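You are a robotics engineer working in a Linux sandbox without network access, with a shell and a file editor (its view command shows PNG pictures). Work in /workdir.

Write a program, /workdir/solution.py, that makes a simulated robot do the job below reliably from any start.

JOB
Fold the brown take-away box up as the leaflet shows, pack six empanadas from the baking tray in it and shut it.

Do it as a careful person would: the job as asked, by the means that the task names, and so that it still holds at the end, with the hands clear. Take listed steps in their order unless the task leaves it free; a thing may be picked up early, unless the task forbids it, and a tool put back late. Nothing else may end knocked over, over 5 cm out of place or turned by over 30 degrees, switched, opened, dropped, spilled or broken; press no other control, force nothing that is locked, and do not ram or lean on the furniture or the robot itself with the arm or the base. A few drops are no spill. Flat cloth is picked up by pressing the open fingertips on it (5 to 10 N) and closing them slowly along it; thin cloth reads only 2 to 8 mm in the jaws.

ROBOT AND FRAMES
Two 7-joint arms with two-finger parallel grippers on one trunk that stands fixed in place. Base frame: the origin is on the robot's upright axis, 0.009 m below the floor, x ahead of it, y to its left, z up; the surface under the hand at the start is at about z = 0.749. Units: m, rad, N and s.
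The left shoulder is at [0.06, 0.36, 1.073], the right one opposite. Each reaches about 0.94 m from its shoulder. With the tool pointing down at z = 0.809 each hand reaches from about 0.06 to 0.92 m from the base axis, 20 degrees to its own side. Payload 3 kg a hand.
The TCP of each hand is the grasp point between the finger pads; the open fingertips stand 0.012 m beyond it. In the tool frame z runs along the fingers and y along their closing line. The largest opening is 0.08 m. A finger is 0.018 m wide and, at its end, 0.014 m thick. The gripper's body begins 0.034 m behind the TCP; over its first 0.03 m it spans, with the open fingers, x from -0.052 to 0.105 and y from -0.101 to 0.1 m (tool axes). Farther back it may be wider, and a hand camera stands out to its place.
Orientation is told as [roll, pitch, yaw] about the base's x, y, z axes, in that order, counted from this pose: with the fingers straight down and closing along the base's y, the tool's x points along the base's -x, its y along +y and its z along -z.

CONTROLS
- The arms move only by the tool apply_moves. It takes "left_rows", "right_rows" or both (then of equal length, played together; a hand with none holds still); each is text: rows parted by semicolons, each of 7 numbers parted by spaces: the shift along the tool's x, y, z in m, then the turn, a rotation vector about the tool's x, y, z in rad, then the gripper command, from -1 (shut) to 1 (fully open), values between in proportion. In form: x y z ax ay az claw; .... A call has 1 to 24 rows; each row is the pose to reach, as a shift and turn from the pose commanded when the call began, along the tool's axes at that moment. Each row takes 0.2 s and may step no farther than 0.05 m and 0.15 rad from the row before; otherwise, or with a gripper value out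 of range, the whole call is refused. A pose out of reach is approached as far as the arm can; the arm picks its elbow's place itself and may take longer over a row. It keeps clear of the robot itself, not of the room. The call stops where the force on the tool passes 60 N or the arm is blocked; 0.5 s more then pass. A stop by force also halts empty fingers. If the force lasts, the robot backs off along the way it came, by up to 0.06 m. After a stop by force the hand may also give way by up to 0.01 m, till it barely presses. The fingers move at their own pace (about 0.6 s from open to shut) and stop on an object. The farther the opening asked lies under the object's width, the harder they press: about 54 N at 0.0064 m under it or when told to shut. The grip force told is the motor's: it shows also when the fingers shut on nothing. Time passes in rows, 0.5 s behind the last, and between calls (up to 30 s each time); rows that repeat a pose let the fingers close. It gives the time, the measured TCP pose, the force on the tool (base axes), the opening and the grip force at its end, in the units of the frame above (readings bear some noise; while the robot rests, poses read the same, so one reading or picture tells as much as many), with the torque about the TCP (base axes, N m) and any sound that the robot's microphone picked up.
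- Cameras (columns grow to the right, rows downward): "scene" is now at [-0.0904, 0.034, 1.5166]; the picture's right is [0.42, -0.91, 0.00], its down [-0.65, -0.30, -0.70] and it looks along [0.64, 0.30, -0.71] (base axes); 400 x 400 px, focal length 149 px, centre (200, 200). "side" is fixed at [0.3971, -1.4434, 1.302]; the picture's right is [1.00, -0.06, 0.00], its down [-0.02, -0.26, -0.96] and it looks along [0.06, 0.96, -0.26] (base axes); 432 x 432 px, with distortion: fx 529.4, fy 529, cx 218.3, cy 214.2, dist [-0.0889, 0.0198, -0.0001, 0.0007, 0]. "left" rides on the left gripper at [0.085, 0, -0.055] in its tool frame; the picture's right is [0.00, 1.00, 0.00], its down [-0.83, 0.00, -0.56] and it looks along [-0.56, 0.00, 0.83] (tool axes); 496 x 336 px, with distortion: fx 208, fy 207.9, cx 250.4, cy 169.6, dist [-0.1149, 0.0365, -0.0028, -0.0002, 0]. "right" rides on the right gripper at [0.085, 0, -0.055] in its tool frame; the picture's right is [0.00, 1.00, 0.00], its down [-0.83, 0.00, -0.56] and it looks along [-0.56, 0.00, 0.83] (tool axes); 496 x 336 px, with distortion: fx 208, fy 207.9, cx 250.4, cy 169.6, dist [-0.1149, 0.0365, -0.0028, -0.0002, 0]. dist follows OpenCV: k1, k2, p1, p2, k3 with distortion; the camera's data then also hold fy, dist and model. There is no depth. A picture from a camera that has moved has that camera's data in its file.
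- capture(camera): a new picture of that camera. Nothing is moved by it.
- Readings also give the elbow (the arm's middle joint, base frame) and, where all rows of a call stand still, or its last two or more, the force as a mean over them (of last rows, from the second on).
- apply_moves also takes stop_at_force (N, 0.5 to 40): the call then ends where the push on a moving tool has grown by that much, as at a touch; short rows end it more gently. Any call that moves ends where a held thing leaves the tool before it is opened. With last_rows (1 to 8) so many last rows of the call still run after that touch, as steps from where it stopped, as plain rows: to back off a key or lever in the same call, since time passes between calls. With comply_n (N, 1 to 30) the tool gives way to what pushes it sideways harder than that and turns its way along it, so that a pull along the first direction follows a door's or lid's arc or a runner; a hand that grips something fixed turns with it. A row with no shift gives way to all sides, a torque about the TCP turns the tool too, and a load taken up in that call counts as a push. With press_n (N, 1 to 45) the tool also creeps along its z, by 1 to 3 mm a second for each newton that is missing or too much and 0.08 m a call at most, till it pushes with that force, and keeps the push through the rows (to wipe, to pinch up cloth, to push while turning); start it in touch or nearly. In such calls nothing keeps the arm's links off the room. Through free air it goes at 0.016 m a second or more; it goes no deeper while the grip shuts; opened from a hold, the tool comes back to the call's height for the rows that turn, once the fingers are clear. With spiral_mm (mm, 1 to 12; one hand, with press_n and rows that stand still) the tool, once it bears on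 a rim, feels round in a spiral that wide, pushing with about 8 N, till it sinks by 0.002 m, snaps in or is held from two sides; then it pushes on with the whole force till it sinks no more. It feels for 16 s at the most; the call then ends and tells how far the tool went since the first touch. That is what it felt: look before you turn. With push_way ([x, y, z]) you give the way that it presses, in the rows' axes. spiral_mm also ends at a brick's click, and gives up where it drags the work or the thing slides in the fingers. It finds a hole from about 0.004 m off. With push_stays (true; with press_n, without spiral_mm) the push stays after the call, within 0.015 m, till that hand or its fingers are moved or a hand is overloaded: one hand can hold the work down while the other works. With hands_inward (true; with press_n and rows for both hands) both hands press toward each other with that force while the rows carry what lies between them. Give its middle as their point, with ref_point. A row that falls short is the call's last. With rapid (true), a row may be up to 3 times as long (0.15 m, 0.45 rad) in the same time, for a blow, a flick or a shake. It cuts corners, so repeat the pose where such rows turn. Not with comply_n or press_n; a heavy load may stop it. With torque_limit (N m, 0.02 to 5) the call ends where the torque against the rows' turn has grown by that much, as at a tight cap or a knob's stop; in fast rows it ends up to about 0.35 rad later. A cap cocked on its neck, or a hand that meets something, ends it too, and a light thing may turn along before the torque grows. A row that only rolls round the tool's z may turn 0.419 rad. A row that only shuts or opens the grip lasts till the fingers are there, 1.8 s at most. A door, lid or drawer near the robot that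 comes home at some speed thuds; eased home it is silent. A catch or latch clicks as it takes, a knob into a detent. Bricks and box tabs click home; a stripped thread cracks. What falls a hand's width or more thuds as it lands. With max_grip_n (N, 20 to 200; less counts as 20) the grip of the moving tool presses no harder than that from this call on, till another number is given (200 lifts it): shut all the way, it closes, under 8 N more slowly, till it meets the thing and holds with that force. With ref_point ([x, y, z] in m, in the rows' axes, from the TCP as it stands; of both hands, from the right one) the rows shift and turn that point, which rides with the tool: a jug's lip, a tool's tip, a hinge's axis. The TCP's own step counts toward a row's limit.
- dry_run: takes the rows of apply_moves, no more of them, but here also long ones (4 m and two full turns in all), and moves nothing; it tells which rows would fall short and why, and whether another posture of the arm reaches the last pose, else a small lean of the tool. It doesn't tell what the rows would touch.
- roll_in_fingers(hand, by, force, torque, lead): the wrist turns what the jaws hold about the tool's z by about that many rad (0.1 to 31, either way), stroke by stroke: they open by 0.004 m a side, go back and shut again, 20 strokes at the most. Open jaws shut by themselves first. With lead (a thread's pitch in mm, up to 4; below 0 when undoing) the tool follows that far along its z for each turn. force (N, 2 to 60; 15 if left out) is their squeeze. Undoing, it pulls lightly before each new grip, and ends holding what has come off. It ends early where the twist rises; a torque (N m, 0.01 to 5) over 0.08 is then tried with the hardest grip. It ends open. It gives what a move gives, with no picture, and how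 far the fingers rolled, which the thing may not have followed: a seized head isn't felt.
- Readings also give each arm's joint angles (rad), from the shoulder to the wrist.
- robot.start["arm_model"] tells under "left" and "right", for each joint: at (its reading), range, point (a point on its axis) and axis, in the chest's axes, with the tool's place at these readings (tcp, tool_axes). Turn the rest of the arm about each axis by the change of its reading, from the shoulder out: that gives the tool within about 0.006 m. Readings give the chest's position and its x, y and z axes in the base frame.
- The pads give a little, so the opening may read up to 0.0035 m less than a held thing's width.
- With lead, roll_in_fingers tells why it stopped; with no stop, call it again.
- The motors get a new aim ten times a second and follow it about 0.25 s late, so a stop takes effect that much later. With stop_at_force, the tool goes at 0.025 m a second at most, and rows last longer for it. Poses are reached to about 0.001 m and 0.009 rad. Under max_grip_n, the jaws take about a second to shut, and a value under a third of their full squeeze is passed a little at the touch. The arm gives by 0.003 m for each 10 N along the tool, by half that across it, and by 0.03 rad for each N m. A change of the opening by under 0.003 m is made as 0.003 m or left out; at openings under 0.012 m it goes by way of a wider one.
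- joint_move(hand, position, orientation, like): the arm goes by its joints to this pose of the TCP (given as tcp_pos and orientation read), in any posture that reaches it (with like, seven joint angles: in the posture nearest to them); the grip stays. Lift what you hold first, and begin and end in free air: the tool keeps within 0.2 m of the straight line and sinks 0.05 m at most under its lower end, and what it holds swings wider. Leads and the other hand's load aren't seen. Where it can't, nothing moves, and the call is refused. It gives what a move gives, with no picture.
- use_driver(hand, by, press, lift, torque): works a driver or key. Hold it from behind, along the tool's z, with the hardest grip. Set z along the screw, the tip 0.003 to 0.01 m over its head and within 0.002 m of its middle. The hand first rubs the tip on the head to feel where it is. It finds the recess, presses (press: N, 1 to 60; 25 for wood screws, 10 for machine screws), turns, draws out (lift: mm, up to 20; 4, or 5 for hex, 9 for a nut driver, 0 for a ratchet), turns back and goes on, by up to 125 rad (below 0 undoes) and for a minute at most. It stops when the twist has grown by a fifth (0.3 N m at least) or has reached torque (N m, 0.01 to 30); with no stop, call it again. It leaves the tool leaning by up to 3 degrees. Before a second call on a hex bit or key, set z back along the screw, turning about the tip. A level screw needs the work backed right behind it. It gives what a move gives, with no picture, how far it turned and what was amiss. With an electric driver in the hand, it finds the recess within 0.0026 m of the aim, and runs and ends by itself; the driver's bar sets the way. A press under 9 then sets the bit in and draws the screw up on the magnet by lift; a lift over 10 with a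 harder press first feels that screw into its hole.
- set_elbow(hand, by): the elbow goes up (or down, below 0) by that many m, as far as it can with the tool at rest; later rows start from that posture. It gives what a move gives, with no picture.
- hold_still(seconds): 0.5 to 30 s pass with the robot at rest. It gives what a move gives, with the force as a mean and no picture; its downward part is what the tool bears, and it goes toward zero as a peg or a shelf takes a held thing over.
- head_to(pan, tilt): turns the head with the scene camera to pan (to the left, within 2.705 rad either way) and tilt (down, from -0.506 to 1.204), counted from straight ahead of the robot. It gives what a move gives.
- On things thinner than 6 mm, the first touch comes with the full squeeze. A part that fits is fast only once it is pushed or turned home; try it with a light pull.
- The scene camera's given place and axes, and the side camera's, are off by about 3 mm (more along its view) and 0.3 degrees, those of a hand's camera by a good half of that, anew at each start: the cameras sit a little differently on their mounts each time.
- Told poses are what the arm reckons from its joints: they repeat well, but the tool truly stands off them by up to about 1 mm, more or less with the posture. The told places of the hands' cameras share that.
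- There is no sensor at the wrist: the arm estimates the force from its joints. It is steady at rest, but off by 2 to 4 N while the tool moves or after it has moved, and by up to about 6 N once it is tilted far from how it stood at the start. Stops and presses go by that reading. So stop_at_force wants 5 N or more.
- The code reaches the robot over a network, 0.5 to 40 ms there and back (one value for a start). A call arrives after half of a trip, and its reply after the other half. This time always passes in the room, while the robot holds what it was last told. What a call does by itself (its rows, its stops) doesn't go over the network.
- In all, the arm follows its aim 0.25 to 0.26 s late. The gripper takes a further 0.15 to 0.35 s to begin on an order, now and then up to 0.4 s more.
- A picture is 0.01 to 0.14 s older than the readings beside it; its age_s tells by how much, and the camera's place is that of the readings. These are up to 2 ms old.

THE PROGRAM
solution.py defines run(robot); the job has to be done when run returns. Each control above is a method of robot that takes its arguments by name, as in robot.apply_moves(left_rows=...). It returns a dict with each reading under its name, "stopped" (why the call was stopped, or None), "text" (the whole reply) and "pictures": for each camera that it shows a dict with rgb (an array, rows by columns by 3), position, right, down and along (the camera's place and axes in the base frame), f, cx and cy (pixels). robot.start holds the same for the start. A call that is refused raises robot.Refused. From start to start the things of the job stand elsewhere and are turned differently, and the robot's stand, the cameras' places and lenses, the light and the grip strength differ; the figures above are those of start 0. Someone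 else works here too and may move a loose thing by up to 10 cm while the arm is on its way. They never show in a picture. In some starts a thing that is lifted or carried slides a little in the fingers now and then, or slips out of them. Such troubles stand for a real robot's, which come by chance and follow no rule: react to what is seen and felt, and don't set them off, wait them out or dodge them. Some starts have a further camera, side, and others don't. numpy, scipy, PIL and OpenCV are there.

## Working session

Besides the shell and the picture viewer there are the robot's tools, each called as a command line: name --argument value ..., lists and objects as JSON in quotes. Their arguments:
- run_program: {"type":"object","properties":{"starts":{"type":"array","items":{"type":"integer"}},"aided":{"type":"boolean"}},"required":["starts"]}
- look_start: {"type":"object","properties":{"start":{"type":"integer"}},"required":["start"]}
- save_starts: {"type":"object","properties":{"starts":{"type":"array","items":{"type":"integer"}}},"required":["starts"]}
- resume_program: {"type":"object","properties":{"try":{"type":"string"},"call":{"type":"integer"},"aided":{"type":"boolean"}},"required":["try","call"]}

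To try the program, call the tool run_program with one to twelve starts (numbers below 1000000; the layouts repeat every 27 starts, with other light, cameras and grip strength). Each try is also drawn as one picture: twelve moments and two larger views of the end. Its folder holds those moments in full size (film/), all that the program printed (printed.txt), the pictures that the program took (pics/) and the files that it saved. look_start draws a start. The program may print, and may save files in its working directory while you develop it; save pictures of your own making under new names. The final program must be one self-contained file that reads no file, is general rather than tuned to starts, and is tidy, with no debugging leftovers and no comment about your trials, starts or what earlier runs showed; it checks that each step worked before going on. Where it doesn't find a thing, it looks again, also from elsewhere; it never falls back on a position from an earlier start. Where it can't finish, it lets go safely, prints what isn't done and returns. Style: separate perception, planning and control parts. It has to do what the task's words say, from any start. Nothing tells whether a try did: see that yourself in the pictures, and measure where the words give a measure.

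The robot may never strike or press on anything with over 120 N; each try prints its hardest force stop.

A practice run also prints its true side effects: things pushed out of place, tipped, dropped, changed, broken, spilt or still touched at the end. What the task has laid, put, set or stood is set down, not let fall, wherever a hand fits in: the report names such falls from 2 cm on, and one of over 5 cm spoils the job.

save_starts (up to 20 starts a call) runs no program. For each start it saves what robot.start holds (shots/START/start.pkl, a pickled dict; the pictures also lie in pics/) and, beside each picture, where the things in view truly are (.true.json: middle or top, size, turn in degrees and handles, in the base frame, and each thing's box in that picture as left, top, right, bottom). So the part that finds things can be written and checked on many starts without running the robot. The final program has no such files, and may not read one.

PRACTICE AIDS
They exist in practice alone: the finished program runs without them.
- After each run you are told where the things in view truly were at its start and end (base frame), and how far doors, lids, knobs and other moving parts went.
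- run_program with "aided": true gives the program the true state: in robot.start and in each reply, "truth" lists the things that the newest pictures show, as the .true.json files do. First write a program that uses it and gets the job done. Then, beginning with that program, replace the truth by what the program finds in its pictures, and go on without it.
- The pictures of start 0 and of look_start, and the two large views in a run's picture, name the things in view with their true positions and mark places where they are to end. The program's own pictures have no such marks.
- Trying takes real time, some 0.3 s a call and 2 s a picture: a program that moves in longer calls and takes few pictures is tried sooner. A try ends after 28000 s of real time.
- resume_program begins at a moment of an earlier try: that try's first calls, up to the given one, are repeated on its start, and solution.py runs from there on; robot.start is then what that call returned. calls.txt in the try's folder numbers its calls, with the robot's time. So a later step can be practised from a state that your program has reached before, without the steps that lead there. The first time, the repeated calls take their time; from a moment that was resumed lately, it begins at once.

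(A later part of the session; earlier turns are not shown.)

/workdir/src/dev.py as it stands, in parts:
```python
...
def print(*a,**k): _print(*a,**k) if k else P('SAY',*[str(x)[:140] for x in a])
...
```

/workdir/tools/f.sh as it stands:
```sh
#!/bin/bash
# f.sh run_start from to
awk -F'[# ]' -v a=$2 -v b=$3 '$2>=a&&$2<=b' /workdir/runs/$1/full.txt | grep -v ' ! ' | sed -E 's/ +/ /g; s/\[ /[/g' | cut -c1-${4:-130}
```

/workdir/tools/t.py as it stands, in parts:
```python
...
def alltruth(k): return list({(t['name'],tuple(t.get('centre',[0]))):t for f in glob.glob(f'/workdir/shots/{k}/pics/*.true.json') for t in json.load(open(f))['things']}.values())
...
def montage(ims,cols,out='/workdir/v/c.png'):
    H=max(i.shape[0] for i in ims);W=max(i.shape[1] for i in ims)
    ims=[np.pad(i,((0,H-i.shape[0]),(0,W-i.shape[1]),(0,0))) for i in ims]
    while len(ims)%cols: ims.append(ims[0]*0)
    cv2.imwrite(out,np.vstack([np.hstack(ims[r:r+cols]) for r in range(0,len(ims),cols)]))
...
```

View /workdir/runs/064_start6/film.png

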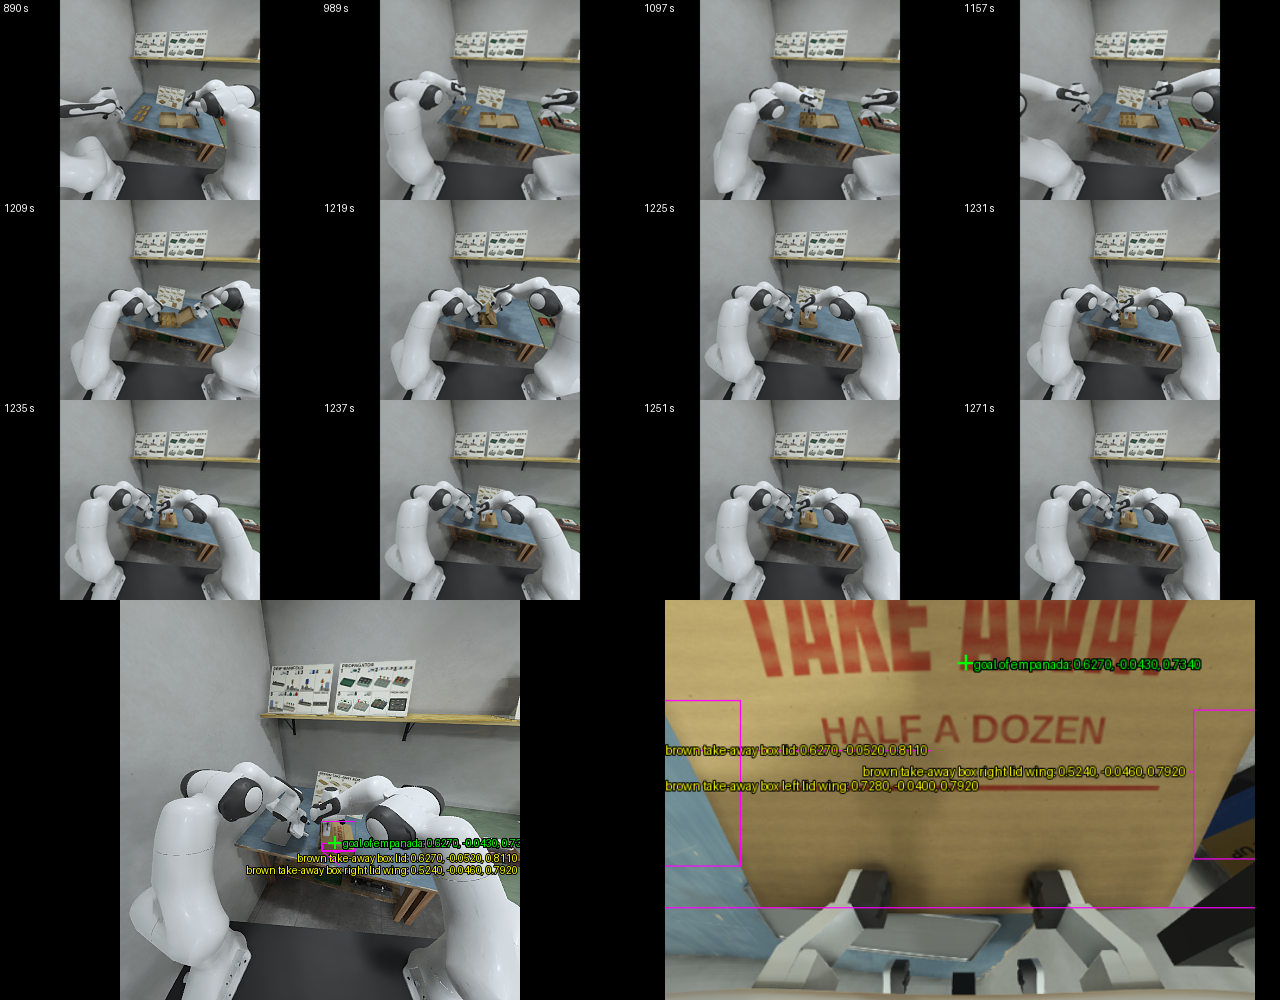

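```bash
cd /workdir && cut -c1-230 runs/042_*/log.txt | sed -E 's/ +/ /g' | tail -19; cut -c1-200 runs/040_*/log.txt | sed -E 's/ +/ /g' | tail -18; ls v | head -50
```

```text
#593 start tip[ -0. 17. 104.] lidpiv[ 0. -106. 53.] FL[ 2. 0. -1.] F [0 0 1] L=73 LF=88 WT=89 LLW=93 RLW=90 IW=90 FW=90 RS=90 LS=89 BW=90 LBE=90 RBE=90 box[0 0 1] y-175 t0 
#595 left 103 tip[ -0. 17. 104.] lidpiv[ 0. -105. 53.] FL[1. 1. 1.] F [ 0 -1 0] LF=88 L=73 WT=89 FW=90 IW=90 LLW=93 RLW=90 RS=90 LS=89 BW=90 RBE=90 LBE=90 box[0 1 1] y-175 t0 
#596 left 99 tip[ -0. 17. 104.] lidpiv[ 0. -105. 53.] FL[ 0. -0. 1.] F [ 0 -1 0] LF=89 L=73 WT=89 FW=90 IW=90 LLW=93 RLW=90 RS=90 LS=89 BW=90 RBE=90 LBE=90 box[1 1 1] y-175 t0 
#597 left 95 tip[ -0. 17. 104.] lidpiv[ 0. -105. 53.] FL[3. 2. 0.] F [ 1 -1 0] LF=96 L=73 WT=89 FW=90 IW=90 LLW=93 RLW=90 RS=90 LS=89 BW=90 RBE=90 LBE=90 box[1 1 1] y-175 t0 
#598 left 91 tip[ -0. 17. 104.] lidpiv[ 0. -105. 53.] FL[2. 2. 0.] F [ 1 -2 0] LF=104 L=74 WT=89 FW=90 IW=90 LLW=93 RLW=90 RS=90 LS=89 BW=90 RBE=90 LBE=90 box[1 1 1] y-175 t0 
#599 (0, -8) tip[-0. 17. 95.] lidpiv[ -0. -108. 53.] FL[2. 2. 0.] F [ 0 -1 2] LF=100 L=77 WT=89 FW=90 IW=90 LLW=93 RLW=90 RS=90 LS=89 BW=90 RBE=90 LBE=90 box[ 0 -2 1] y-175 t0 
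#600 (0, -6) tip[-0. 17. 89.] lidpiv[ -0. -109. 53.] FL[2. 2. 0.] F [ 1 -1 1] LF=95 L=80 WT=89 FW=90 IW=90 LLW=93 RLW=90 RS=90 LS=89 BW=90 RBE=90 LBE=90 box[ 0 -3 1] y-175 t0 
#601 (0, -6) tip[-0. 17. 84.] lidpiv[ -0. -110. 53.] FL[ 2. 1. -0.] F [ 0 -1 2] L=84 WT=89 LF=94 FW=90 IW=90 LLW=93 RLW=90 RS=90 LS=89 BW=89 RBE=90 LBE=90 box[ 0 -4 1] y-175 t0 
#602 (0, -8) tip[-0. 17. 75.] lidpiv[ -0. -111. 53.] FL[ 2. -0. -0.] F [ 0 -1 1] L=88 WT=89 LF=92 FW=90 IW=90 LLW=93 RLW=90 RS=90 LS=89 BW=89 RBE=90 LBE=90 box[ 0 -4 1] y-175 t0 
#603 (0, -8) tip[-0. 18. 73.] lidpiv[ -0. -110. 53.] FL[ 2. 0. -0.] F [-3 0 12] L=88 WT=89 LF=92 FW=90 IW=90 LLW=93 RLW=90 RS=90 LS=89 BW=90 RBE=90 LBE=90 box[ 0 -4 1] y-175 t0 
#604 (0, -6) tip[ 0. 18. 72.] lidpiv[ 1. -110. 53.] FL[ 2. 0. -0.] F [-4 -1 21] L=88 WT=89 LF=92 FW=90 IW=90 RLW=90 LLW=92 RS=90 LS=89 BW=90 RBE=90 LBE=90 box[ 0 -4 1] y-175 t0 
#608 off tip[-0. 17. 91.] lidpiv[ 1. -113. 53.] FL[1. 1. 1.] F [ 0 0 -2] L=89 LF=90 WT=89 IW=90 FW=90 RLW=90 LLW=89 RS=90 BW=87 box[ 0 -5 1] y-175 t0 
#609 off tip[ -1. 7. 131.] lidpiv[ 1. -113. 53.] FL[1. 1. 1.] F [ 0 0 -3] L=89 WT=89 LF=90 FW=90 IW=90 RLW=90 LLW=89 RS=90 BW=87 box[ 0 -5 1] y-175 t0 
#568 held F [ 0 0 -1] w2.2 g56 RFE=90 RLW=90 RS=90 IW=90 WT=89 FW=90 LF=88 box[ 0 -1 1] y-175 t0 
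#571 lift F [ 3 -1 -1] RFE=90 RLW=90 RS=90 IW=90 WT=89 FW=90 LF=88 L=7 box[-1 -1 2] y-175 t1 
#573 back F [0 1 3] RFE=90 RLW=90 RS=90 IW=90 WT=89 FW=90 LF=88 L=4 box[ 0 -1 1] y-175 t0 
#575 free F [1 0 0] RFE=90 RS=90 RLW=90 IW=90 WT=89 FW=90 LF=88 L=-2 box[0 0 1] y-175 t0 
#576 under F [-1 -1 0] RFE=90 LF=88 RS=90 IW=90 WT=89 FW=90 L=-2 RLW=90 box[ 0 -1 1] y-175 t0 
#580 push F [ 0 -3 -1] RFE=90 LF=88 RS=90 L=9 IW=90 WT=89 FW=90 RLW=90 box[0 0 1] y-175 t0 
#581 push F [ 1 -2 0] RFE=90 LF=88 L=29 RS=90 IW=90 WT=89 FW=90 RLW=90 box[0 0 1] y-174 t0 
#583 left open F [ 0 -2 1] RFE=90 LF=88 L=29 RS=90 IW=90 WT=89 FW=90 RLW=90 box[0 1 1] y-174 t0 
#584 left free F [ 0 -2 0] LF=88 L=27 RLW=90 LLW=93 BW=90 RFE=90 RBE=90 LBE=90 box[0 6 1] y-175 t0 
#586 push 45 F [ 0 -2 0] LF=88 L=41 LLW=93 RLW=90 WT=89 BW=90 RS=90 LS=89 box[-1 12 1] y-175 t0 
#587 push 55 F [ 0 -1 0] L=51 LF=88 RLW=90 LLW=93 WT=89 IW=90 FW=90 RS=90 box[-1 14 1] y-175 t0 
#589 push 65 F [ 0 -1 0] L=62 LF=88 WT=89 LLW=93 RLW=90 IW=90 FW=90 LS=89 box[-1 16 1] y-175 t0 
#590 push 70 F [ 0 -2 1] L=67 LF=88 WT=89 LLW=93 RLW=90 IW=90 FW=90 RFE=90 box[-1 17 1] y-175 t0 
#592 push 75 F [ 0 -1 2] L=73 LF=88 WT=89 IW=90 FW=90 LLW=93 RLW=90 RFE=90 box[-1 17 1] y-175 t0 
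#593 push 80 F [ 1 -3 2] L=77 LF=88 WT=89 IW=90 FW=90 LLW=93 RLW=90 RFE=90 box[-2 35 1] y-175 t0 
#595 push 85 F [-6 -8 30] L=78 LF=86 WT=89 IW=90 FW=89 LLW=93 RLW=90 RFE=90 box[ 1 39 1] y-175 t0 
#599 off F [ 1 0 -2] L=75 LF=71 WT=89 IW=90 FW=90 RLW=90 LLW=93 RFE=90 box[-2 36 1] y-175 t0 
#600 off F [ 1 1 -2] LF=72 L=55 LLW=93 RLW=90 WT=89 RFE=90 IW=90 FW=90 box[-2 36 1] y-175 t0 
a.png
b.png
c.png
ov_left0.png
ov_left1.png
ov_left2.png
ov_right0.png
ov_right1.png
ov_right2.png
ov_scene0.png
ov_scene1.png
ov_scene2.png
ov_side0.png
ov_side1.png
ov_side2.png
```

```bash
cd /workdir && ls -d runs/00*; ls runs/001*/pics runs/002*/pics | grep png | head -40; python - <<'E'
exec(open('/workdir/tools/t.py').read())
for t in alltruth(0):
    if 'box' in t['name'] and ('lid' in t['name'] or 'inside' in t['name']): print({k:v for k,v in t.items() if k!='box'})
E
```

```text
runs/003_start3
runs/004_start13
runs/005_start13
runs/006_start13
runs/007_start13
runs/008_start13
runs/009_start13
{'name': 'brown take-away box inside', 'top': [0.618, 0.176, 0.752], 'size': [0.186, 0.176], 'yaw': 163.0}
{'name': 'brown take-away box right lid wing', 'centre': [0.424, -0.039, 0.751], 'handles': [[0.405, -0.046, 0.751]], 'moves': 'turns', 'axis': [0.29, 0.96, 0.0], 'pivot': [0.445, -0.041, 0.751], 'now': 0.0, 'shut_open': [90.0, 0.0]}
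{'name': 'brown take-away box lid', 'centre': [0.543, -0.071, 0.751], 'moves': 'turns', 'axis': [-0.96, 0.29, 0.0], 'pivot': [0.572, 0.026, 0.751], 'now': 0.0, 'shut_open': [90.0, 0.0]}ls: cannot access 'runs/001*/pics': No such file or directory
ls: cannot access 'runs/002*/pics': No such file or directory
```

```bash
cd /workdir && ls runs/003*/pics runs/004*/pics | grep -v json | tr '\n' ' '; awk '/^def run/,0' runs/003*/solution.py | head -20; awk '/^def run/,0' runs/004*/solution.py | head -12
```

```text
def run(robot):
    b=Bot(robot); pics=[]
    c=np.array([0.771,-0.163,0.875]); Z=rz(np.radians(-3))
    R=Z@ry(-0.36)@R0
    n=Z@np.array([-0.82,0,0.57]); up=Z@np.array([0.57,0,0.82]); side=Z@np.array([0,1,0])
    first=True
    for d,u,v in [(0.25,0.04,0),(0.16,0.1,0.12),(0.16,0.1,0),(0.16,0.1,-0.12),(0.16,0.03,-0.12),(0.16,0.03,0),(0.16,0.03,0.12),(0.17,-0.05,0.08),(0.17,-0.05,-0.08)]:
        cam=c+n*d+up*u+side*v
        p=cam-R@np.array([0.085,0,-0.055])
        r=b.go('right',p,R)
        if first: print(r['text']); print(r.keys(), r['pictures'].keys()); first=False
        r=robot.capture(camera='right'); pics.append(r['pictures']['right'])
    print(r['text'], r.keys())
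    print(r.get('truth'))
    pickle.dump(pics,open('leaf.pkl','wb'))
    print([a for a in dir(robot) if not a.startswith('_')])
def run(robot):
    b=Bot(robot); pics=[]
    c,Z=boxframe(robot.start['truth'])
    b.go('left',b.cmd['left'][0]+[-0.05,0.05,0.1])
    R=Z@ry(0.45)@R0
    for x,y,z in [(0,-0.09,0.40),(0,0.12,0.2),(0,-0.08,0.2),(0,-0.3,0.2),(-0.08,0.13,0.14),(-0.08,-0.15,0.14),(-0.08,-0.35,0.14)]:
        cam=c+Z@np.array([x-0.14*z,y,z])
        p=cam-R@np.array([0.085,0,-0.055])
        r=b.go('right',p,R)
        print(r['right_tcp_pos'],p)
        r=robot.capture(camera='right'); pics.append(r['pictures']['right'])
    # look at the right hand with the left camerals: cannot access 'runs/003*/pics': No such file or directory
ls: cannot access 'runs/004*/pics': No such file or directory
```

```bash
cd /workdir && python - <<'E'
exec(open('/workdir/tools/t.py').read())
P=pickle.load(open(glob.glob('runs/003*/leaf.pkl')[0],'rb'))
montage([cv2.resize(P[k]['rgb'][:,:,::-1],None,fx=1.3,fy=1.3,interpolation=cv2.INTER_CUBIC) for k in (0,4,5,8)],2)
E
```

```text
(no output)
```

View /workdir/v/c.png

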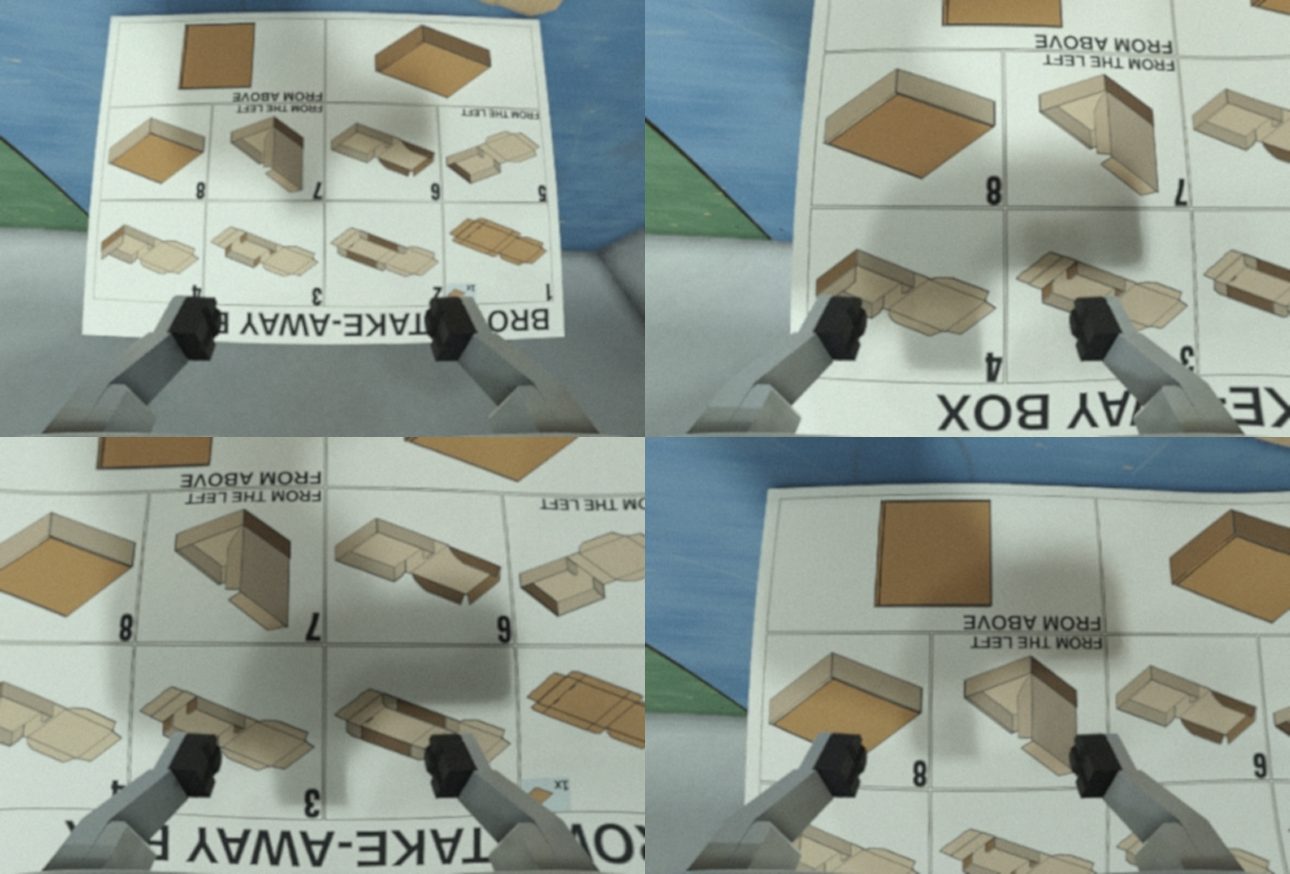

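```bash
cd /workdir
cat src/x2.py; cut -c1-150 runs/054_start10/log.txt | grep -v look | head -40; tools/f.sh 051_start6 14 75 100
```

```text
def trial(b,yaw,pitch,force=30):
    self=Crease(b,('side',-1),WALL); bench,hand=b,self.hand; b.rest(OTHER[hand])
    b.hover(hand,self.hinge,self.upright); b.look([hand])
    self.upright=self.upright@turn((0,0,1),yaw)@turn((0,1,0),pitch)
    self.pivot = OPEN - 0.005 - self.length + FINGER; self.tilt=-2.0; st='stand'
    try:
        self.stand(force*0.7)
        level = self.measured_tilt()
        for lean in (1.5,) + (0.5,) * 7:
            self.tilt += lean; self.keep_pressing(force); bench.go(hand, self.pose())
            if self.measured_tilt() - level > 0.2: break
        self.tilt -= self.measured_tilt() - level + 0.7
        bench.go(hand, self.pose()); st='squeeze'
        for _ in range(8):
            self.squeeze()
            if self.arms.grip(hand)>12.5: break
        st='tilt g%.0f'%self.arms.grip(hand)
        for k in range(3):
            self.tilt+=7; bench.go(hand,self.pose()); st+=' p%.0f'%G['ang'].get(self.name,0)
            self.tilt-=7; bench.go(hand,self.pose(),swing=0.04); st+=' dn'
        self.width=0.08; bench.go(hand,*[self.pose()]*4); st+=' open'
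        self.leave(); P('yaw',yaw,'pitch',pitch,st)
    except Trouble as e:
        P('yaw',yaw,'pitch',pitch,st,'FAIL',re.search(r'\d+ N',str(e))[0]); bench.let_go(hand)
def run(robot):
    b=begin(robot)
    for k in range(3):
        for y,p in ((0,0),(4,0),(0,4),(4,4),(-4,4)): trial(b,y,p)
#7 survey [0.5111 0.1834 0.733 ] yaw-5 scale 1.0000 d[ 0 -2  0] y0 {'left': 2, 'right': 2}
#20 ! trial 1267 stopped in row 1 (left hand): F passed its limit at 79 N ; the commanded pose is now the mea stops so far: 1, the hardest at 79 N
#20 yaw 0 pitch 0 tilt g18 FAIL 79 N
#38 yaw 4 pitch 0 tilt g16 p0 dn p0 dn p0 dn open
#58 yaw 0 pitch 4 tilt g17 p9 dn p9 dn p9 dn open
#71 ! trial 1267 stopped in row 1 (left hand): F passed its limit at 69 N ; the commanded pose is now the mea stops so far: 2, the hardest at 79 N
#71 yaw 4 pitch 4 tilt g18 FAIL 69 N
#84 ! trial 1267 stopped in row 1 (left hand): F passed its limit at 92 N ; the commanded pose is now the mea stops so far: 3, the hardest at 92 N
#84 yaw -4 pitch 4 tilt g17 FAIL 92 N
#103 yaw 0 pitch 0 tilt g14 p9 dn p9 dn p8 dn open
#115 ! trial 1267 stopped in row 1 (left hand): F passed its limit at 96 N ; the commanded pose is now the mea stops so far: 4, the hardest at 96 N
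#115 yaw 4 pitch 0 tilt g16 FAIL 96 N
#129 ! trial 1267 stopped in row 1 (left hand): F passed its limit at 67 N ; the commanded pose is now the mea stops so far: 5, the hardest at 96 N
#129 yaw 0 pitch 4 tilt g18 FAIL 67 N
#142 ! trial 1267 stopped in row 1 (left hand): F passed its limit at 60 N ; the commanded pose is now the mea stops so far: 6, the hardest at 96 N
#142 yaw 4 pitch 4 tilt g17 FAIL 60 N
#154 ! squeeze 898 stopped in row 2 (left hand): F passed its limit at 60 N ; the commanded pose is now the mea stops so far: 7, the hardest at 96 N
#154 yaw -4 pitch 4 squeeze FAIL 60 N
#168 ! trial 1267 stopped in row 1 (left hand): F passed its limit at 76 N ; the commanded pose is now the mea stops so far: 8, the hardest at 96 N
#168 yaw 0 pitch 0 tilt g19 FAIL 76 N
#180 ! trial 1267 stopped in row 1 (left hand): F passed its limit at 60 N ; the commanded pose is now the mea stops so far: 9, the hardest at 96 N
#180 yaw 4 pitch 0 tilt g17 FAIL 60 N
#192 ! trial 1267 stopped in row 1 (left hand): F passed its limit at 83 N ; the commanded pose is now the mea stops so far: 10, the hardest at 96 N
#192 yaw 0 pitch 4 tilt g19 FAIL 83 N
#211 ! trial 1269 stopped in row 2 (left hand): F passed its limit at 77 N ; the commanded pose is now the mea stops so far: 11, the hardest at 96 N
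#211 yaw 4 pitch 4 tilt g16 p1 dn p-0 dn p-0 dn FAIL 77 N
#224 ! trial 1267 stopped in row 1 (left hand): F passed its limit at 72 N ; the commanded pose is now the mea stops so far: 12, the hardest at 96 N
#224 yaw -4 pitch 4 tilt g18 FAIL 72 N
#14 lift_edge:917 r[-121 1 12] t-1.3 F[-8 -7 27] w79.6/79.0 g0 
#15 lift_edge:917 r[-121 1 12] t-1.2 F[-8 -5 26] w79.2/79.0 g0 
#16 lift_edge:921 r[-121 1 12] t-1.3 F[-7 -5 28] w79.5/79.0 g0 d[1 -2 -1] y-1
#17 squeeze:898 r[-120 1 12] t-1.3 F[-10 -5 29] w77.4/76.3 g5 d[0 -2 -1] y-1
#18 squeeze:898 r[-120 1 12] t-1.3 F[-12 -6 30] w77.2/74.2 g14 
#19 lift_edge:929 r[-116 2 15] t4.2 F[-5 -3 22] w75.0/74.2 g3 d[3 -1 -1] y-1 S-=8
#20 squeeze:898 r[-116 3 15] t4.2 F[-8 -3 22] w74.8/71.8 g14 d[4 -1 -1] y-1
#21 lift_edge:929 r[-115 3 16] t4.2 F[0 0 0] w72.1/71.8 g0 d[7 -1 -1] y-1 S-=0
#22 let_go:797 r[-113 2 149] t4.8 F[0 0 -2] w79.8/80.0 g0 d[8 -1 -1] y-1
#23 travel:781 r[-35 0 151] t0.3 F[-1 -1 2] w79.8/80.0 g0 
#24 look 0.95 d[-1 0 -1] y0 S- 0(0)
#25 stand:893 r[-124 1 17] t-2.2 F[0 0 -2] w79.8/79.0 g0 
#26 stand:894 r[-123 1 12] t-1.4 F[-8 -5 29] w79.9/79.0 g1 
#27 lift_edge:917 r[-122 2 12] t-1.3 F[-6 -4 25] w79.2/79.0 g0 d[1 1 -1] y0
#28 lift_edge:917 r[-122 2 12] t-1.3 F[-6 -3 24] w79.2/79.0 g0 
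#29 lift_edge:917 r[-121 2 12] t-1.2 F[-7 -4 27] w78.9/79.0 g0 
#30 lift_edge:921 r[-121 2 12] t-1.3 F[-7 -5 29] w79.1/79.0 g0 
#31 squeeze:898 r[-121 2 12] t-1.3 F[-8 -5 30] w76.7/75.9 g3 d[0 1 -1] y0
#32 squeeze:898 r[-120 2 11] t-1.3 F[-12 -6 31] w76.0/73.5 g12 
#33 squeeze:898 r[-120 2 12] t-1.3 F[-12 -6 31] w76.0/72.8 g15 
#34 lift_edge:929 r[-117 2 16] t4.5 F[-8 -2 25] w73.5/72.8 g3 d[4 1 -1] y-1 S-=8
#35 squeeze:898 r[-116 2 15] t4.1 F[-9 -3 25] w73.3/70.3 g14 
#36 lift_edge:929 r[-115 2 16] t4.5 F[1 1 1] w70.4/70.3 g0 d[7 1 -1] y-1 S-=0
#37 let_go:797 r[-114 2 149] t5.1 F[2 0 -1] w79.8/80.0 g0 d[8 1 -1] y-1
#38 travel:781 r[-35 0 151] t0.1 F[-1 0 0] w79.8/80.0 g0 
#39 look 0.99 d[1 3 -1] y0 S- -3(0)
#40 stand:893 r[-124 0 18] t-2.0 F[1 -1 0] w79.8/79.0 g0 
#41 stand:894 r[-123 0 12] t-1.3 F[-7 -7 30] w80.0/79.0 g2 
#42 lift_edge:917 r[-123 0 12] t-1.3 F[-7 -6 28] w79.4/79.0 g0 
#43 lift_edge:917 r[-122 0 12] t-1.3 F[-7 -5 27] w79.1/79.0 g0 d[2 3 -1] y0
#44 lift_edge:917 r[-121 1 11] t-1.3 F[-6 -5 26] w79.0/79.0 g0 d[3 3 -1] y0
#45 lift_edge:917 r[-121 1 11] t-1.2 F[-6 -5 27] w79.1/79.0 g0 
#46 lift_edge:917 r[-121 1 12] t-0.9 F[-8 -5 27] w79.0/79.0 g0 d[3 4 -1] y0
#47 lift_edge:921 r[-121 1 11] t-1.2 F[-7 -5 28] w79.0/79.0 g0 
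#48 squeeze:898 r[-120 1 12] t-1.3 F[-7 -5 29] w75.6/75.8 g0 d[2 4 -1] y0
#49 squeeze:898 r[-118 1 12] t-1.3 F[-9 -4 29] w73.8/72.4 g6 d[4 4 -1] y0
#50 squeeze:898 r[-118 1 12] t-1.3 F[-9 -4 29] w73.6/70.6 g14 
#51 lift_edge:929 r[-114 2 16] t5.0 F[-3 -3 22] w71.4/70.6 g3 d[7 5 -1] y0 S-=9
#52 squeeze:898 r[-114 2 16] t5.2 F[-6 -3 23] w71.1/68.2 g14 
#53 lift_edge:929 r[-113 2 18] t7.8 F[-7 -4 28] w70.8/68.2 g12 S-=13
#54 lift_edge:929 r[-112 2 20] t10.9 F[-10 -4 28] w70.4/68.2 g10 S-=18
#55 squeeze:898 r[-112 2 20] t11.0 F[-10 -3 28] w70.3/67.2 g14 d[8 5 -1] y0
#56 lift_edge:929 r[-110 2 22] t13.7 F[-9 -4 30] w69.8/67.2 g12 S-=22
#57 lift_edge:929 r[-108 2 24] t17.0 F[-12 -5 31] w69.1/67.2 g9 S-=27
#58 squeeze:898 r[-108 2 24] t17.3 F[-11 -5 31] w68.9/65.9 g14 
#59 lift_edge:929 r[-106 2 26] t20.0 F[-8 -3 31] w68.2/65.9 g10 S-=32
#60 squeeze:898 r[-106 2 27] t20.5 F[-8 -2 31] w68.0/65.0 g14 S-=33
#61 lift_edge:929 r[-104 2 29] t23.5 F[-8 0 30] w66.9/65.0 g8 S-=38
#62 squeeze:898 r[-104 2 29] t23.7 F[-9 -2 33] w66.7/63.7 g13 
#63 lift_edge:929 r[-102 2 30] t26.6 F[-8 -2 31] w65.7/63.7 g8 S-=43
#64 squeeze:898 r[-102 2 31] t26.7 F[-8 -2 32] w65.3/62.5 g13 
#65 lift_edge:929 r[-99 2 32] t29.7 F[-5 0 29] w64.1/62.5 g7 d[8 6 -1] y0 S-=48
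#66 squeeze:898 r[-99 2 32] t30.0 F[-8 -1 32] w63.7/60.9 g12 S-=49
#67 lift_edge:929 r[-97 2 34] t33.1 F[-5 2 29] w62.5/60.9 g6 S-=53
#68 squeeze:898 r[-96 2 34] t33.2 F[-8 0 33] w62.0/59.3 g12 
#69 lift_edge:934 r[-96 2 34] t33.2 F[-8 0 33] w62.0/0.0 g12 d[9 6 -1] y0
#70 leave:902 r[-119 0 118] t34.4 F[1 -1 0] w80.0/80.0 g0 d[11 5 -1] y0 S-=28
#71 travel:781 r[-36 0 150] t-0.0 F[0 0 0] w80.0/80.0 g0 
#72 look 0.94 d[0 2 -1] y0 S- 16(28)
#73 stand:893 r[-120 0 22] t2.0 F[1 1 1] w80.0/79.0 g0 
#74 stand:894 r[-119 1 13] t0.2 F[-4 -5 21] w79.5/79.0 g0 d[1 3 -1] y0
#75 squeeze:898 r[-117 1 13] t0.0 F[-6 -5 20] w75.9/76.3 g0 
```

```bash
cd /workdir && tools/f.sh 053_start10 8 140 100 | grep -v -E "travel|look|hover|let_go|leave" | sed -E 's/d\[[^]]*\] y-?[0-9]+//' | awk '{ $2=""; print }' | grep -v ' g[01] *$' | head -90; grep -v look runs/053_start10/log.txt | cut -c1-110 | head -12
```

```text
#18  l[-121 0 13] t1.2 F[-11 3 30] w75.4/72.8 g16
#19  l[-121 0 13] t1.2 F[-12 4 28] w75.3/72.8 g16
#20  l[-121 0 13] t1.1 F[-14 4 27] w75.3/72.8 g15
#21  l[-121 0 13] t0.6 F[-15 4 26] w75.3/72.8 g15 S-=1
#22  l[-120 0 14] t-0.3 F[-15 4 28] w75.1/72.8 g15 S-=2
#23  l[-120 0 14] t-0.7 F[-14 3 29] w75.1/72.8 g14
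#24  l[-120 0 14] t-1.5 F[-15 2 30] w75.1/72.8 g14 S-=4
#25  l[-120 0 15] t-2.2 F[-16 2 30] w75.1/72.8 g13 S-=5
#26  l[-119 0 16] t-3.0 F[-15 1 28] w75.1/72.8 g14 S-=6
#27  l[-119 0 16] t-3.1 F[-14 1 26] w75.1/72.8 g13
#28  l[-119 0 16] t-3.4 F[-13 0 21] w75.1/72.8 g13 S-=7
#29  l[-119 0 16] t-3.5 F[-11 -1 18] w75.1/72.8 g14
#30  l[-119 0 16] t-3.7 F[-11 -1 15] w75.0/72.8 g13 S-=8
#31  l[-119 0 17] t-4.0 F[-8 -1 10] w74.4/72.8 g10
#32  l[-118 0 17] t-4.3 F[-5 0 7] w72.7/72.8 g0 S-=-0
#32  t-1.2 p0.0 w75.3 g16 F-12,28 | t-1.1 p0.2 w75.3 g15 F-14,27 | t-0.6 p0.9 w75.3 g15 F-15,26 | t
#43 
#54  l[-122 -1 13] t1.2 F[-8 3 30] w75.8/73.2 g16
#55  l[-121 0 13] t1.2 F[-11 5 25] w75.7/73.2 g15
#56  l[-121 -1 13] t0.9 F[-12 3 26] w75.7/73.2 g16
#57  t-1.2 p0.1 w75.7 g15 F-11,25 | t-0.9 p0.4 w75.7 g16 F-12,26 FAIL
#69  l[-122 0 13] t1.2 F[-10 5 34] w74.7/73.2 g9
#70  l[-122 0 13] t1.2 F[-11 5 34] w74.6/71.5 g19
#71  l[-122 0 13] t0.9 F[-11 3 26] w74.6/71.5 g18
#72  l[-121 0 13] t0.5 F[-13 4 31] w74.5/71.5 g18 S-=1
#73  l[-121 0 14] t-0.2 F[-13 4 29] w74.0/71.5 g15 S-=2
#74  l[-121 0 14] t-1.0 F[-13 3 27] w74.0/71.5 g15 S-=3
#75  l[-120 0 15] t-1.5 F[-14 3 31] w74.0/71.5 g15 S-=4
#76  l[-120 0 15] t-2.4 F[-13 2 28] w73.8/71.5 g14 S-=5
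#77  l[-120 0 16] t-2.9 F[-15 3 30] w73.8/71.5 g14 S-=6
#78  l[-120 -1 16] t-3.7 F[-14 2 29] w73.8/71.5 g14 S-=7
#79  l[-120 -1 16] t-3.8 F[-13 3 26] w73.8/71.5 g14
#80  l[-119 -1 16] t-4.1 F[-12 2 21] w73.8/71.5 g13 S-=8
#81  l[-119 -1 17] t-4.3 F[-10 1 18] w73.8/71.5 g13
#82  l[-119 -1 17] t-4.5 F[-10 1 15] w73.8/71.5 g13 S-=9
#83  l[-118 0 17] t-4.2 F[0 0 3] w71.8/71.5 g0 S-=0
#83  t-0.9 p0.4 w74.6 g18 F-11,26 | t-0.5 p1.0 w74.5 g18 F-13,31 | t0.2 p2.1 w74.0 g15 F-13,29 | t1
#95  l[-121 1 13] t1.3 F[-9 3 32] w74.9/72.3 g16
#96  l[-121 1 13] t1.1 F[-10 2 27] w74.9/72.3 g16
#97  l[-120 0 14] t0.5 F[-11 1 28] w74.9/72.3 g16 S-=1
#98  l[-120 0 14] t0.2 F[-11 1 28] w74.7/72.3 g15 S-=2
#99  l[-120 0 15] t-0.4 F[-10 0 28] w74.7/72.3 g15 S-=3
#100  l[-120 0 15] t-1.3 F[-11 0 30] w74.7/72.3 g15 S-=4
#101  l[-120 0 15] t-1.7 F[-11 0 31] w74.7/72.3 g15
#102  l[-120 0 16] t-2.5 F[-12 0 30] w74.7/72.3 g14 S-=6
#103  l[-119 0 17] t-3.3 F[-12 -1 30] w74.7/72.3 g14 S-=7
#104  l[-119 0 17] t-3.5 F[-11 -1 26] w74.6/72.3 g14
#105  l[-119 0 17] t-3.7 F[-10 -1 22] w74.6/72.3 g14 S-=8
#106  l[-119 0 17] t-4.1 F[-8 -1 17] w74.6/72.3 g14 S-=8
#107  l[-119 0 18] t-4.3 F[-6 -1 13] w74.6/72.3 g14
#108  l[-118 0 18] t-4.5 F[-5 -1 9] w72.8/72.3 g2
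#108  t-1.1 p0.3 w74.9 g16 F-10,27 | t-0.5 p1.2 w74.9 g16 F-11,28 | t-0.2 p1.8 w74.7 g15 F-11,28 |
#119  l[-121 0 13] t1.3 F[-12 1 32] w74.9/72.3 g17
#120  l[-121 0 13] t1.3 F[-13 1 28] w74.9/72.3 g16
#121  l[-121 0 14] t1.0 F[-13 -2 27] w74.9/72.3 g16
#122  l[-120 0 14] t0.4 F[-14 -2 28] w74.7/72.3 g15 S-=1
#123  l[-120 0 15] t-0.5 F[-15 -1 28] w74.7/72.3 g16 S-=3
#124  l[-120 0 15] t-1.1 F[-15 0 27] w74.7/72.3 g15 S-=4
#125  l[-120 0 15] t-1.5 F[-16 -1 30] w74.7/72.3 g15
#126  l[-120 0 16] t-2.1 F[-17 0 31] w74.7/72.3 g16 S-=5
#127  l[-119 0 16] t-2.9 F[-15 -1 28] w74.7/72.3 g15 S-=6
#128  l[-119 0 16] t-3.1 F[-15 -1 24] w74.7/72.3 g14
#129  l[-119 0 17] t-3.3 F[-14 -1 21] w74.6/72.3 g15 S-=7
#130  l[-119 0 17] t-3.5 F[-13 -1 18] w74.6/72.3 g15
#131  l[-119 0 17] t-3.9 F[-11 -1 12] w74.6/72.3 g14 S-=8
#132  l[-118 0 17] t-4.0 F[-7 0 9] w73.5/72.3 g7
#133  l[-118 0 18] t-4.2 F[-4 1 5] w73.5/72.3 g6
#134  l[-118 0 19] t-4.8 F[-2 0 2] w72.3/72.3 g0 S-=-0
#134  t-1.3 p0.0 w74.9 g16 F-13,28 | t-1.0 p0.4 w74.9 g16 F-13,27 | t-0.4 p1.3 w74.7 g15 F-14,28 |
#7 survey [0.5107 0.1816 0.7334] yaw-5 scale 1.0000 d[ 0 -1  0] y0 {'left': 2, 'right': 2}
#32  | t-1.2 p0.0 w75.3 g16 F-12,28 | t-1.1 p0.2 w75.3 g15 F-14,27 | t-0.6 p0.9 w75.3 g15 F-15,26 | t0.3 p2.3 
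#43 ! squeeze 898 stopped in row 3 (left hand): F passed its limit at 70 N ; the commanded pose is now the mea
#43  FAIL
#57 ! trial 1270 stopped in row 1 (left hand): F passed its limit at 78 N ; the commanded pose is now the mea 
#57  | t-1.2 p0.1 w75.7 g15 F-11,25 | t-0.9 p0.4 w75.7 g16 F-12,26 FAIL
#83 ! trial 1274 stopped in row 1 (left hand): F passed its limit at 60 N ; the commanded pose is now the mea 
#83  | t-0.9 p0.4 w74.6 g18 F-11,26 | t-0.5 p1.0 w74.5 g18 F-13,31 | t0.2 p2.1 w74.0 g15 F-13,29 | t1.0 p3.2 w
#108  | t-1.1 p0.3 w74.9 g16 F-10,27 | t-0.5 p1.2 w74.9 g16 F-11,28 | t-0.2 p1.8 w74.7 g15 F-11,28 | t0.4 p2.7
#134  | t-1.3 p0.0 w74.9 g16 F-13,28 | t-1.0 p0.4 w74.9 g16 F-13,27 | t-0.4 p1.3 w74.7 g15 F-14,28 | t0.5 p2.7
```

```bash
cd /workdir && python - <<'E'
import re,glob
for r in sorted(glob.glob('runs/05[0-4]_*')+glob.glob('runs/04[5-9]_*')):
    try: L=open(r+'/full.txt').read().split('\n')
    except: continue
    for i,l in enumerate(L):
        m=re.search(r'! (\w+) \d+ stopped in row (\d+).*limit at (\d+)',l)
        if m:
            f=lambda s:re.sub(r' +',' ',re.sub(r'^#\d+ \S+ \w\[[^]]*\]|d\[[^]]*\] y-?\d+','',s))
            print(r[5:],m[1][:8],'row',m[2],m[3]+'N |',f(L[i-2]),'|',f(L[i-1]))
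E
```

```text
046_start1 squeeze row 3 60N |  t1.3 F[-10 0 29] w79.0/79.0 g0  |  t1.4 F[0 0 1] w75.8/75.8 g0 
046_start1 push_ove row 6 64N |  t1.6 F[-13 0 26] w56.2/57.4 g0 S-=35 |  t0.9 F[-3 0 4] w46.8/46.6 g1 S-=40
046_start1 push_ove row 3 83N |  t0.2 F[-19 -1 31] w48.7/46.6 g10 S-=41 |  t0.2 F[-1 0 2] w42.7/35.8 g0 
046_start1 push_ove row 3 60N |  t1.6 F[-14 -2 27] w56.2/57.4 g0 S-=36 |  t2.1 F[-2 -1 1] w50.2/46.6 g0 S-=38
046_start1 push_ove row 5 81N |  t1.7 F[-15 -2 26] w56.2/57.4 g0 S-=36 |  t1.0 F[-3 -1 2] w46.8/46.6 g0 S-=40
046_start1 push_ove row 3 75N |  t0.3 F[-24 0 31] w47.8/46.6 g5 S-=41 |  t0.3 F[-3 0 3] w42.7/35.8 g0 
046_start1 push_ove row 3 60N |  t0.6 F[-22 0 30] w46.8/46.6 g3 S-=41 |  t1.0 F[-8 -2 14] w56.4/35.8 g0 S-=33
046_start1 push_ove row 6 64N |  t-0.2 F[-25 -1 33] w49.9/46.6 g13 S-=42 |  t1.2 F[-5 0 7] w35.3/35.8 g1 S-=40
046_start1 push_ove row 4 63N |  t0.8 F[-25 0 32] w48.2/46.6 g8 S-=40 |  t0.3 F[-2 0 2] w39.4/35.8 g0 S-=41
046_start3 push_ove row 4 60N |  t-0.4 F[-18 -8 31] w41.2/35.8 g15 S-=41 |  t6.6 F[-1 0 7] w48.5/25.0 g0 S-=44
046_start3 push_ove row 6 77N |  t-2.3 F[-5 12 30] w56.4/57.4 g1 top=69 |  t-2.7 F[-1 2 4] w44.6/46.6 g1 top=71 E-+=88
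046_start3 push_ove row 2 60N |  t-4.6 F[-7 18 34] w51.5/46.6 g15 top=101 inn=-57 |  t-4.6 F[-1 1 5] w41.6/35.8 g1 top=73 inn=-30 E++=88 E--=88
046_start3 push_ove row 2 60N |  t-21.7 F[-2 16 27] w40.5/35.8 g16 top=114 inn=-54 fro=6 |  t-21.9 F[-1 3 3] w48.3/28.6 g0 inn=-25 top=85 fro=-0
046_start3 push_ove row 3 60N |  t-8.4 F[-5 22 33] w49.8/46.6 g9 top=93 inn=-39 |  t-13.4 F[0 1 2] w42.8/35.8 g0 inn=-19 top=80 E++=87 E--=88
046_start7 push_ove row 5 60N |  t0.0 F[ 7 -2 20] w36.0/35.8 g3 S-=78 |  t-14.5 F[ 0 -2 3] w28.4/25.0 g1 S+=69
051_start10 lift_edg row 1 66N |  t1.2 F[-11 3 30] w75.8/73.1 g16  |  t-0.2 F[-1 2 1] w75.7/73.1 g0 S-=1
051_start10 lift_edg row 1 81N |  t1.2 F[-15 3 31] w75.1/72.5 g17  |  t-0.9 F[-2 1 -2] w72.7/72.5 g0 
051_start10 lift_edg row 1 132N |  t1.2 F[-13 3 32] w73.5/70.5 g18  |  t0.4 F[-3 1 5] w70.5/70.5 g0 S-=0
051_start10 lift_edg row 1 68N |  t1.2 F[-9 1 33] w77.0/74.0 g18  |  t-0.9 F[2 1 1] w74.2/74.0 g0 S-=1
051_start10 lift_edg row 1 60N |  t1.2 F[-12 6 36] w74.9/72.6 g14  |  t-2.4 F[-3 1 3] w72.8/72.6 g0 S-=0
051_start10 lift_edg row 1 134N |  t1.2 F[-11 3 33] w75.9/73.0 g18  |  t0.8 F[-1 1 0] w73.2/73.0 g0 
051_start10 lift_edg row 1 129N |  t1.1 F[-13 2 30] w76.7/73.8 g18  |  t-0.2 F[0 1 0] w77.0/73.8 g1 
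051_start10 lift_edg row 1 104N |  t1.2 F[-10 4 33] w77.4/74.3 g19  |  t-0.3 F[3 0 1] w74.5/74.3 g0 
051_start10 lift_edg row 1 70N |  t1.2 F[-11 1 33] w76.4/73.5 g18  |  t-2.9 F[0 0 2] w73.7/73.5 g0 
051_start10 lift_edg row 1 132N |  t1.2 F[-15 3 30] w76.2/73.4 g18  |  t0.6 F[-1 1 5] w73.3/73.4 g0 
051_start10 lift_edg row 1 136N |  t1.2 F[-10 6 32] w76.4/73.6 g18  |  t0.1 F[1 0 0] w73.8/73.6 g0 
051_start10 lift_edg row 1 163N |  t1.2 F[-13 5 30] w76.0/73.2 g17  |  t-0.2 F[-2 0 6] w73.3/73.2 g0 
051_start10 push_ove row 6 60N |  t17.5 F[10 3 25] w47.5/46.6 g5 S-=83 |  t17.7 F[0 1 2] w49.3/35.8 g0 S+=33
051_start10 roll_inn row 3 87N |  t-16.0 F[-12 9 37] w40.6/42.0 g0 top=7 inn=78 fro=92 E++=101 E-+=103 |  t-10.9 F[ 1 -4 6] w34.5/24.0 g1 inn=86 top=5 fro=91 E++=99 E-+=95
051_start10 roll_inn row 11 70N |  t-15.1 F[-4 9 13] w41.7/42.0 g0 top=7 inn=93 fro=91 E++=91 E-+=91 |  t-0.8 F[0 2 3] w41.9/24.0 g0 inn=108 top=9
051_start10 roll_inn row 16 72N |  t-15.2 F[-3 4 10] w41.7/42.0 g0 top=6 inn=95 fro=91 E++=91 E-+=92 |  t-0.9 F[ 0 -1 4] w25.0/24.0 g14 inn=115 top=23 fro=90 E++=90 E-+=90
051_start21 roll_inn row 9 63N |  t-15.1 F[-2 -1 6] w41.3/42.0 g1 top=76 inn=20 fro=90 E-+=110 E++=118 |  t-2.7 F[0 2 7] w47.9/24.0 g0 top=73 inn=26 fro=91 E-+=105 E++=117
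051_start3 push_ove row 5 60N |  t-1.2 F[-5 -9 27] w67.6/68.2 g0  |  t-1.7 F[1 1 0] w58.0/57.4 g1 S-=34
051_start3 travel row 16 78N |  t0.0 F[-1 0 1] w80.0/80.0 g0  |  t2.6 F[-1 0 1] w79.8/80.0 g0 
051_start3 travel row 3 90N |  t-3.7 F[ 5 27 13] w80.0/80.0 g0  |  t3.1 F[0 2 0] w79.8/80.0 g0 
051_start6 lift_edg row 1 60N |  t4.2 F[-8 -3 22] w74.8/71.8 g14  |  t4.2 F[0 0 0] w72.1/71.8 g0 S-=0
051_start6 lift_edg row 1 60N |  t4.1 F[-9 -3 25] w73.3/70.3 g14  |  t4.5 F[1 1 1] w70.4/70.3 g0 S-=0
051_start6 roll_inn row 10 63N |  t-15.6 F[-8 15 19] w42.3/42.0 g0 top=26 inn=58 fro=91 E-+=95 E++=105 |  t-2.4 F[-2 1 2] w29.9/24.0 g7 top=23 inn=77 E-+=94 E++=104
052_start10 trial row 5 116N |  t1.2 F[-11 4 32] w75.7/73.0 g16  |  t0.4 F[ 1 -1 -1] w73.2/73.0 g0 
052_start10 trial row 1 76N |  t1.2 F[-7 5 32] w74.9/73.5 g12  |  t-0.8 F[-4 2 11] w72.8/73.5 g0 
052_start10 leave row 2 60N |  t-0.9 F[-12 4 28] w75.5/74.3 g11 S-=4 |  t-0.9 F[-1 1 0] w74.0/80.0 g0 S-=1
053_start10 squeeze row 3 70N |  t1.2 F[-6 5 33] w76.3/76.5 g0  |  t1.5 F[ 1 -2 0] w73.5/73.1 g0 
053_start10 trial row 1 78N |  t0.9 F[-12 3 26] w75.7/73.2 g16  |  t0.7 F[ 0 1 -1] w73.3/73.2 g0 
053_start10 trial row 1 60N |  t-4.5 F[-10 1 15] w73.8/71.5 g13 S-=9 |  t-4.2 F[0 0 3] w71.8/71.5 g0 S-=0
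054_start10 trial row 1 79N |  t1.2 F[-9 4 30] w76.3/73.5 g18  |  t1.1 F[-3 0 8] w73.7/73.5 g0 
054_start10 trial row 1 69N |  t1.2 F[-11 4 30] w77.0/74.2 g18  |  t0.5 F[-1 0 -1] w74.4/74.2 g0 S-=1
054_start10 trial row 1 92N |  t1.1 F[-14 5 31] w75.8/73.1 g17  |  t0.5 F[ 0 -1 0] w73.3/73.1 g0 S-=0
054_start10 trial row 1 96N |  t1.2 F[-15 7 34] w75.7/72.8 g16  |  t-0.3 F[-4 0 8] w73.1/72.8 g0 
054_start10 trial row 1 67N |  t1.2 F[-15 0 33] w73.5/70.6 g18  |  t-1.5 F[-2 -1 2] w70.7/70.6 g0 
054_start10 trial row 1 60N |  t1.4 F[-10 2 32] w75.9/73.2 g17  |  t-0.4 F[1 1 4] w75.5/73.2 g0 
054_start10 squeeze row 2 60N |  t1.2 F[-6 1 29] w75.7/76.1 g0  |  t1.4 F[1 1 1] w72.5/72.5 g0 
054_start10 trial row 1 76N |  t1.3 F[-13 1 31] w73.5/70.5 g19  |  t-1.3 F[2 1 3] w70.7/70.5 g0 
054_start10 trial row 1 60N |  t1.3 F[-7 2 30] w76.0/73.2 g17  |  t-1.9 F[1 1 2] w73.5/73.2 g0 
054_start10 trial row 1 83N |  t1.3 F[-14 2 34] w74.4/71.4 g19  |  t-0.5 F[1 1 4] w71.6/71.4 g0 S-=1
054_start10 trial row 2 77N |  t0.2 F[-5 0 38] w72.7/73.0 g0  |  t0.1 F[0 0 2] w79.6/80.0 g0 
054_start10 trial row 1 72N |  t1.2 F[-14 3 27] w76.4/73.6 g18  |  t0.5 F[-2 1 0] w73.8/73.6 g0 S-=1
```

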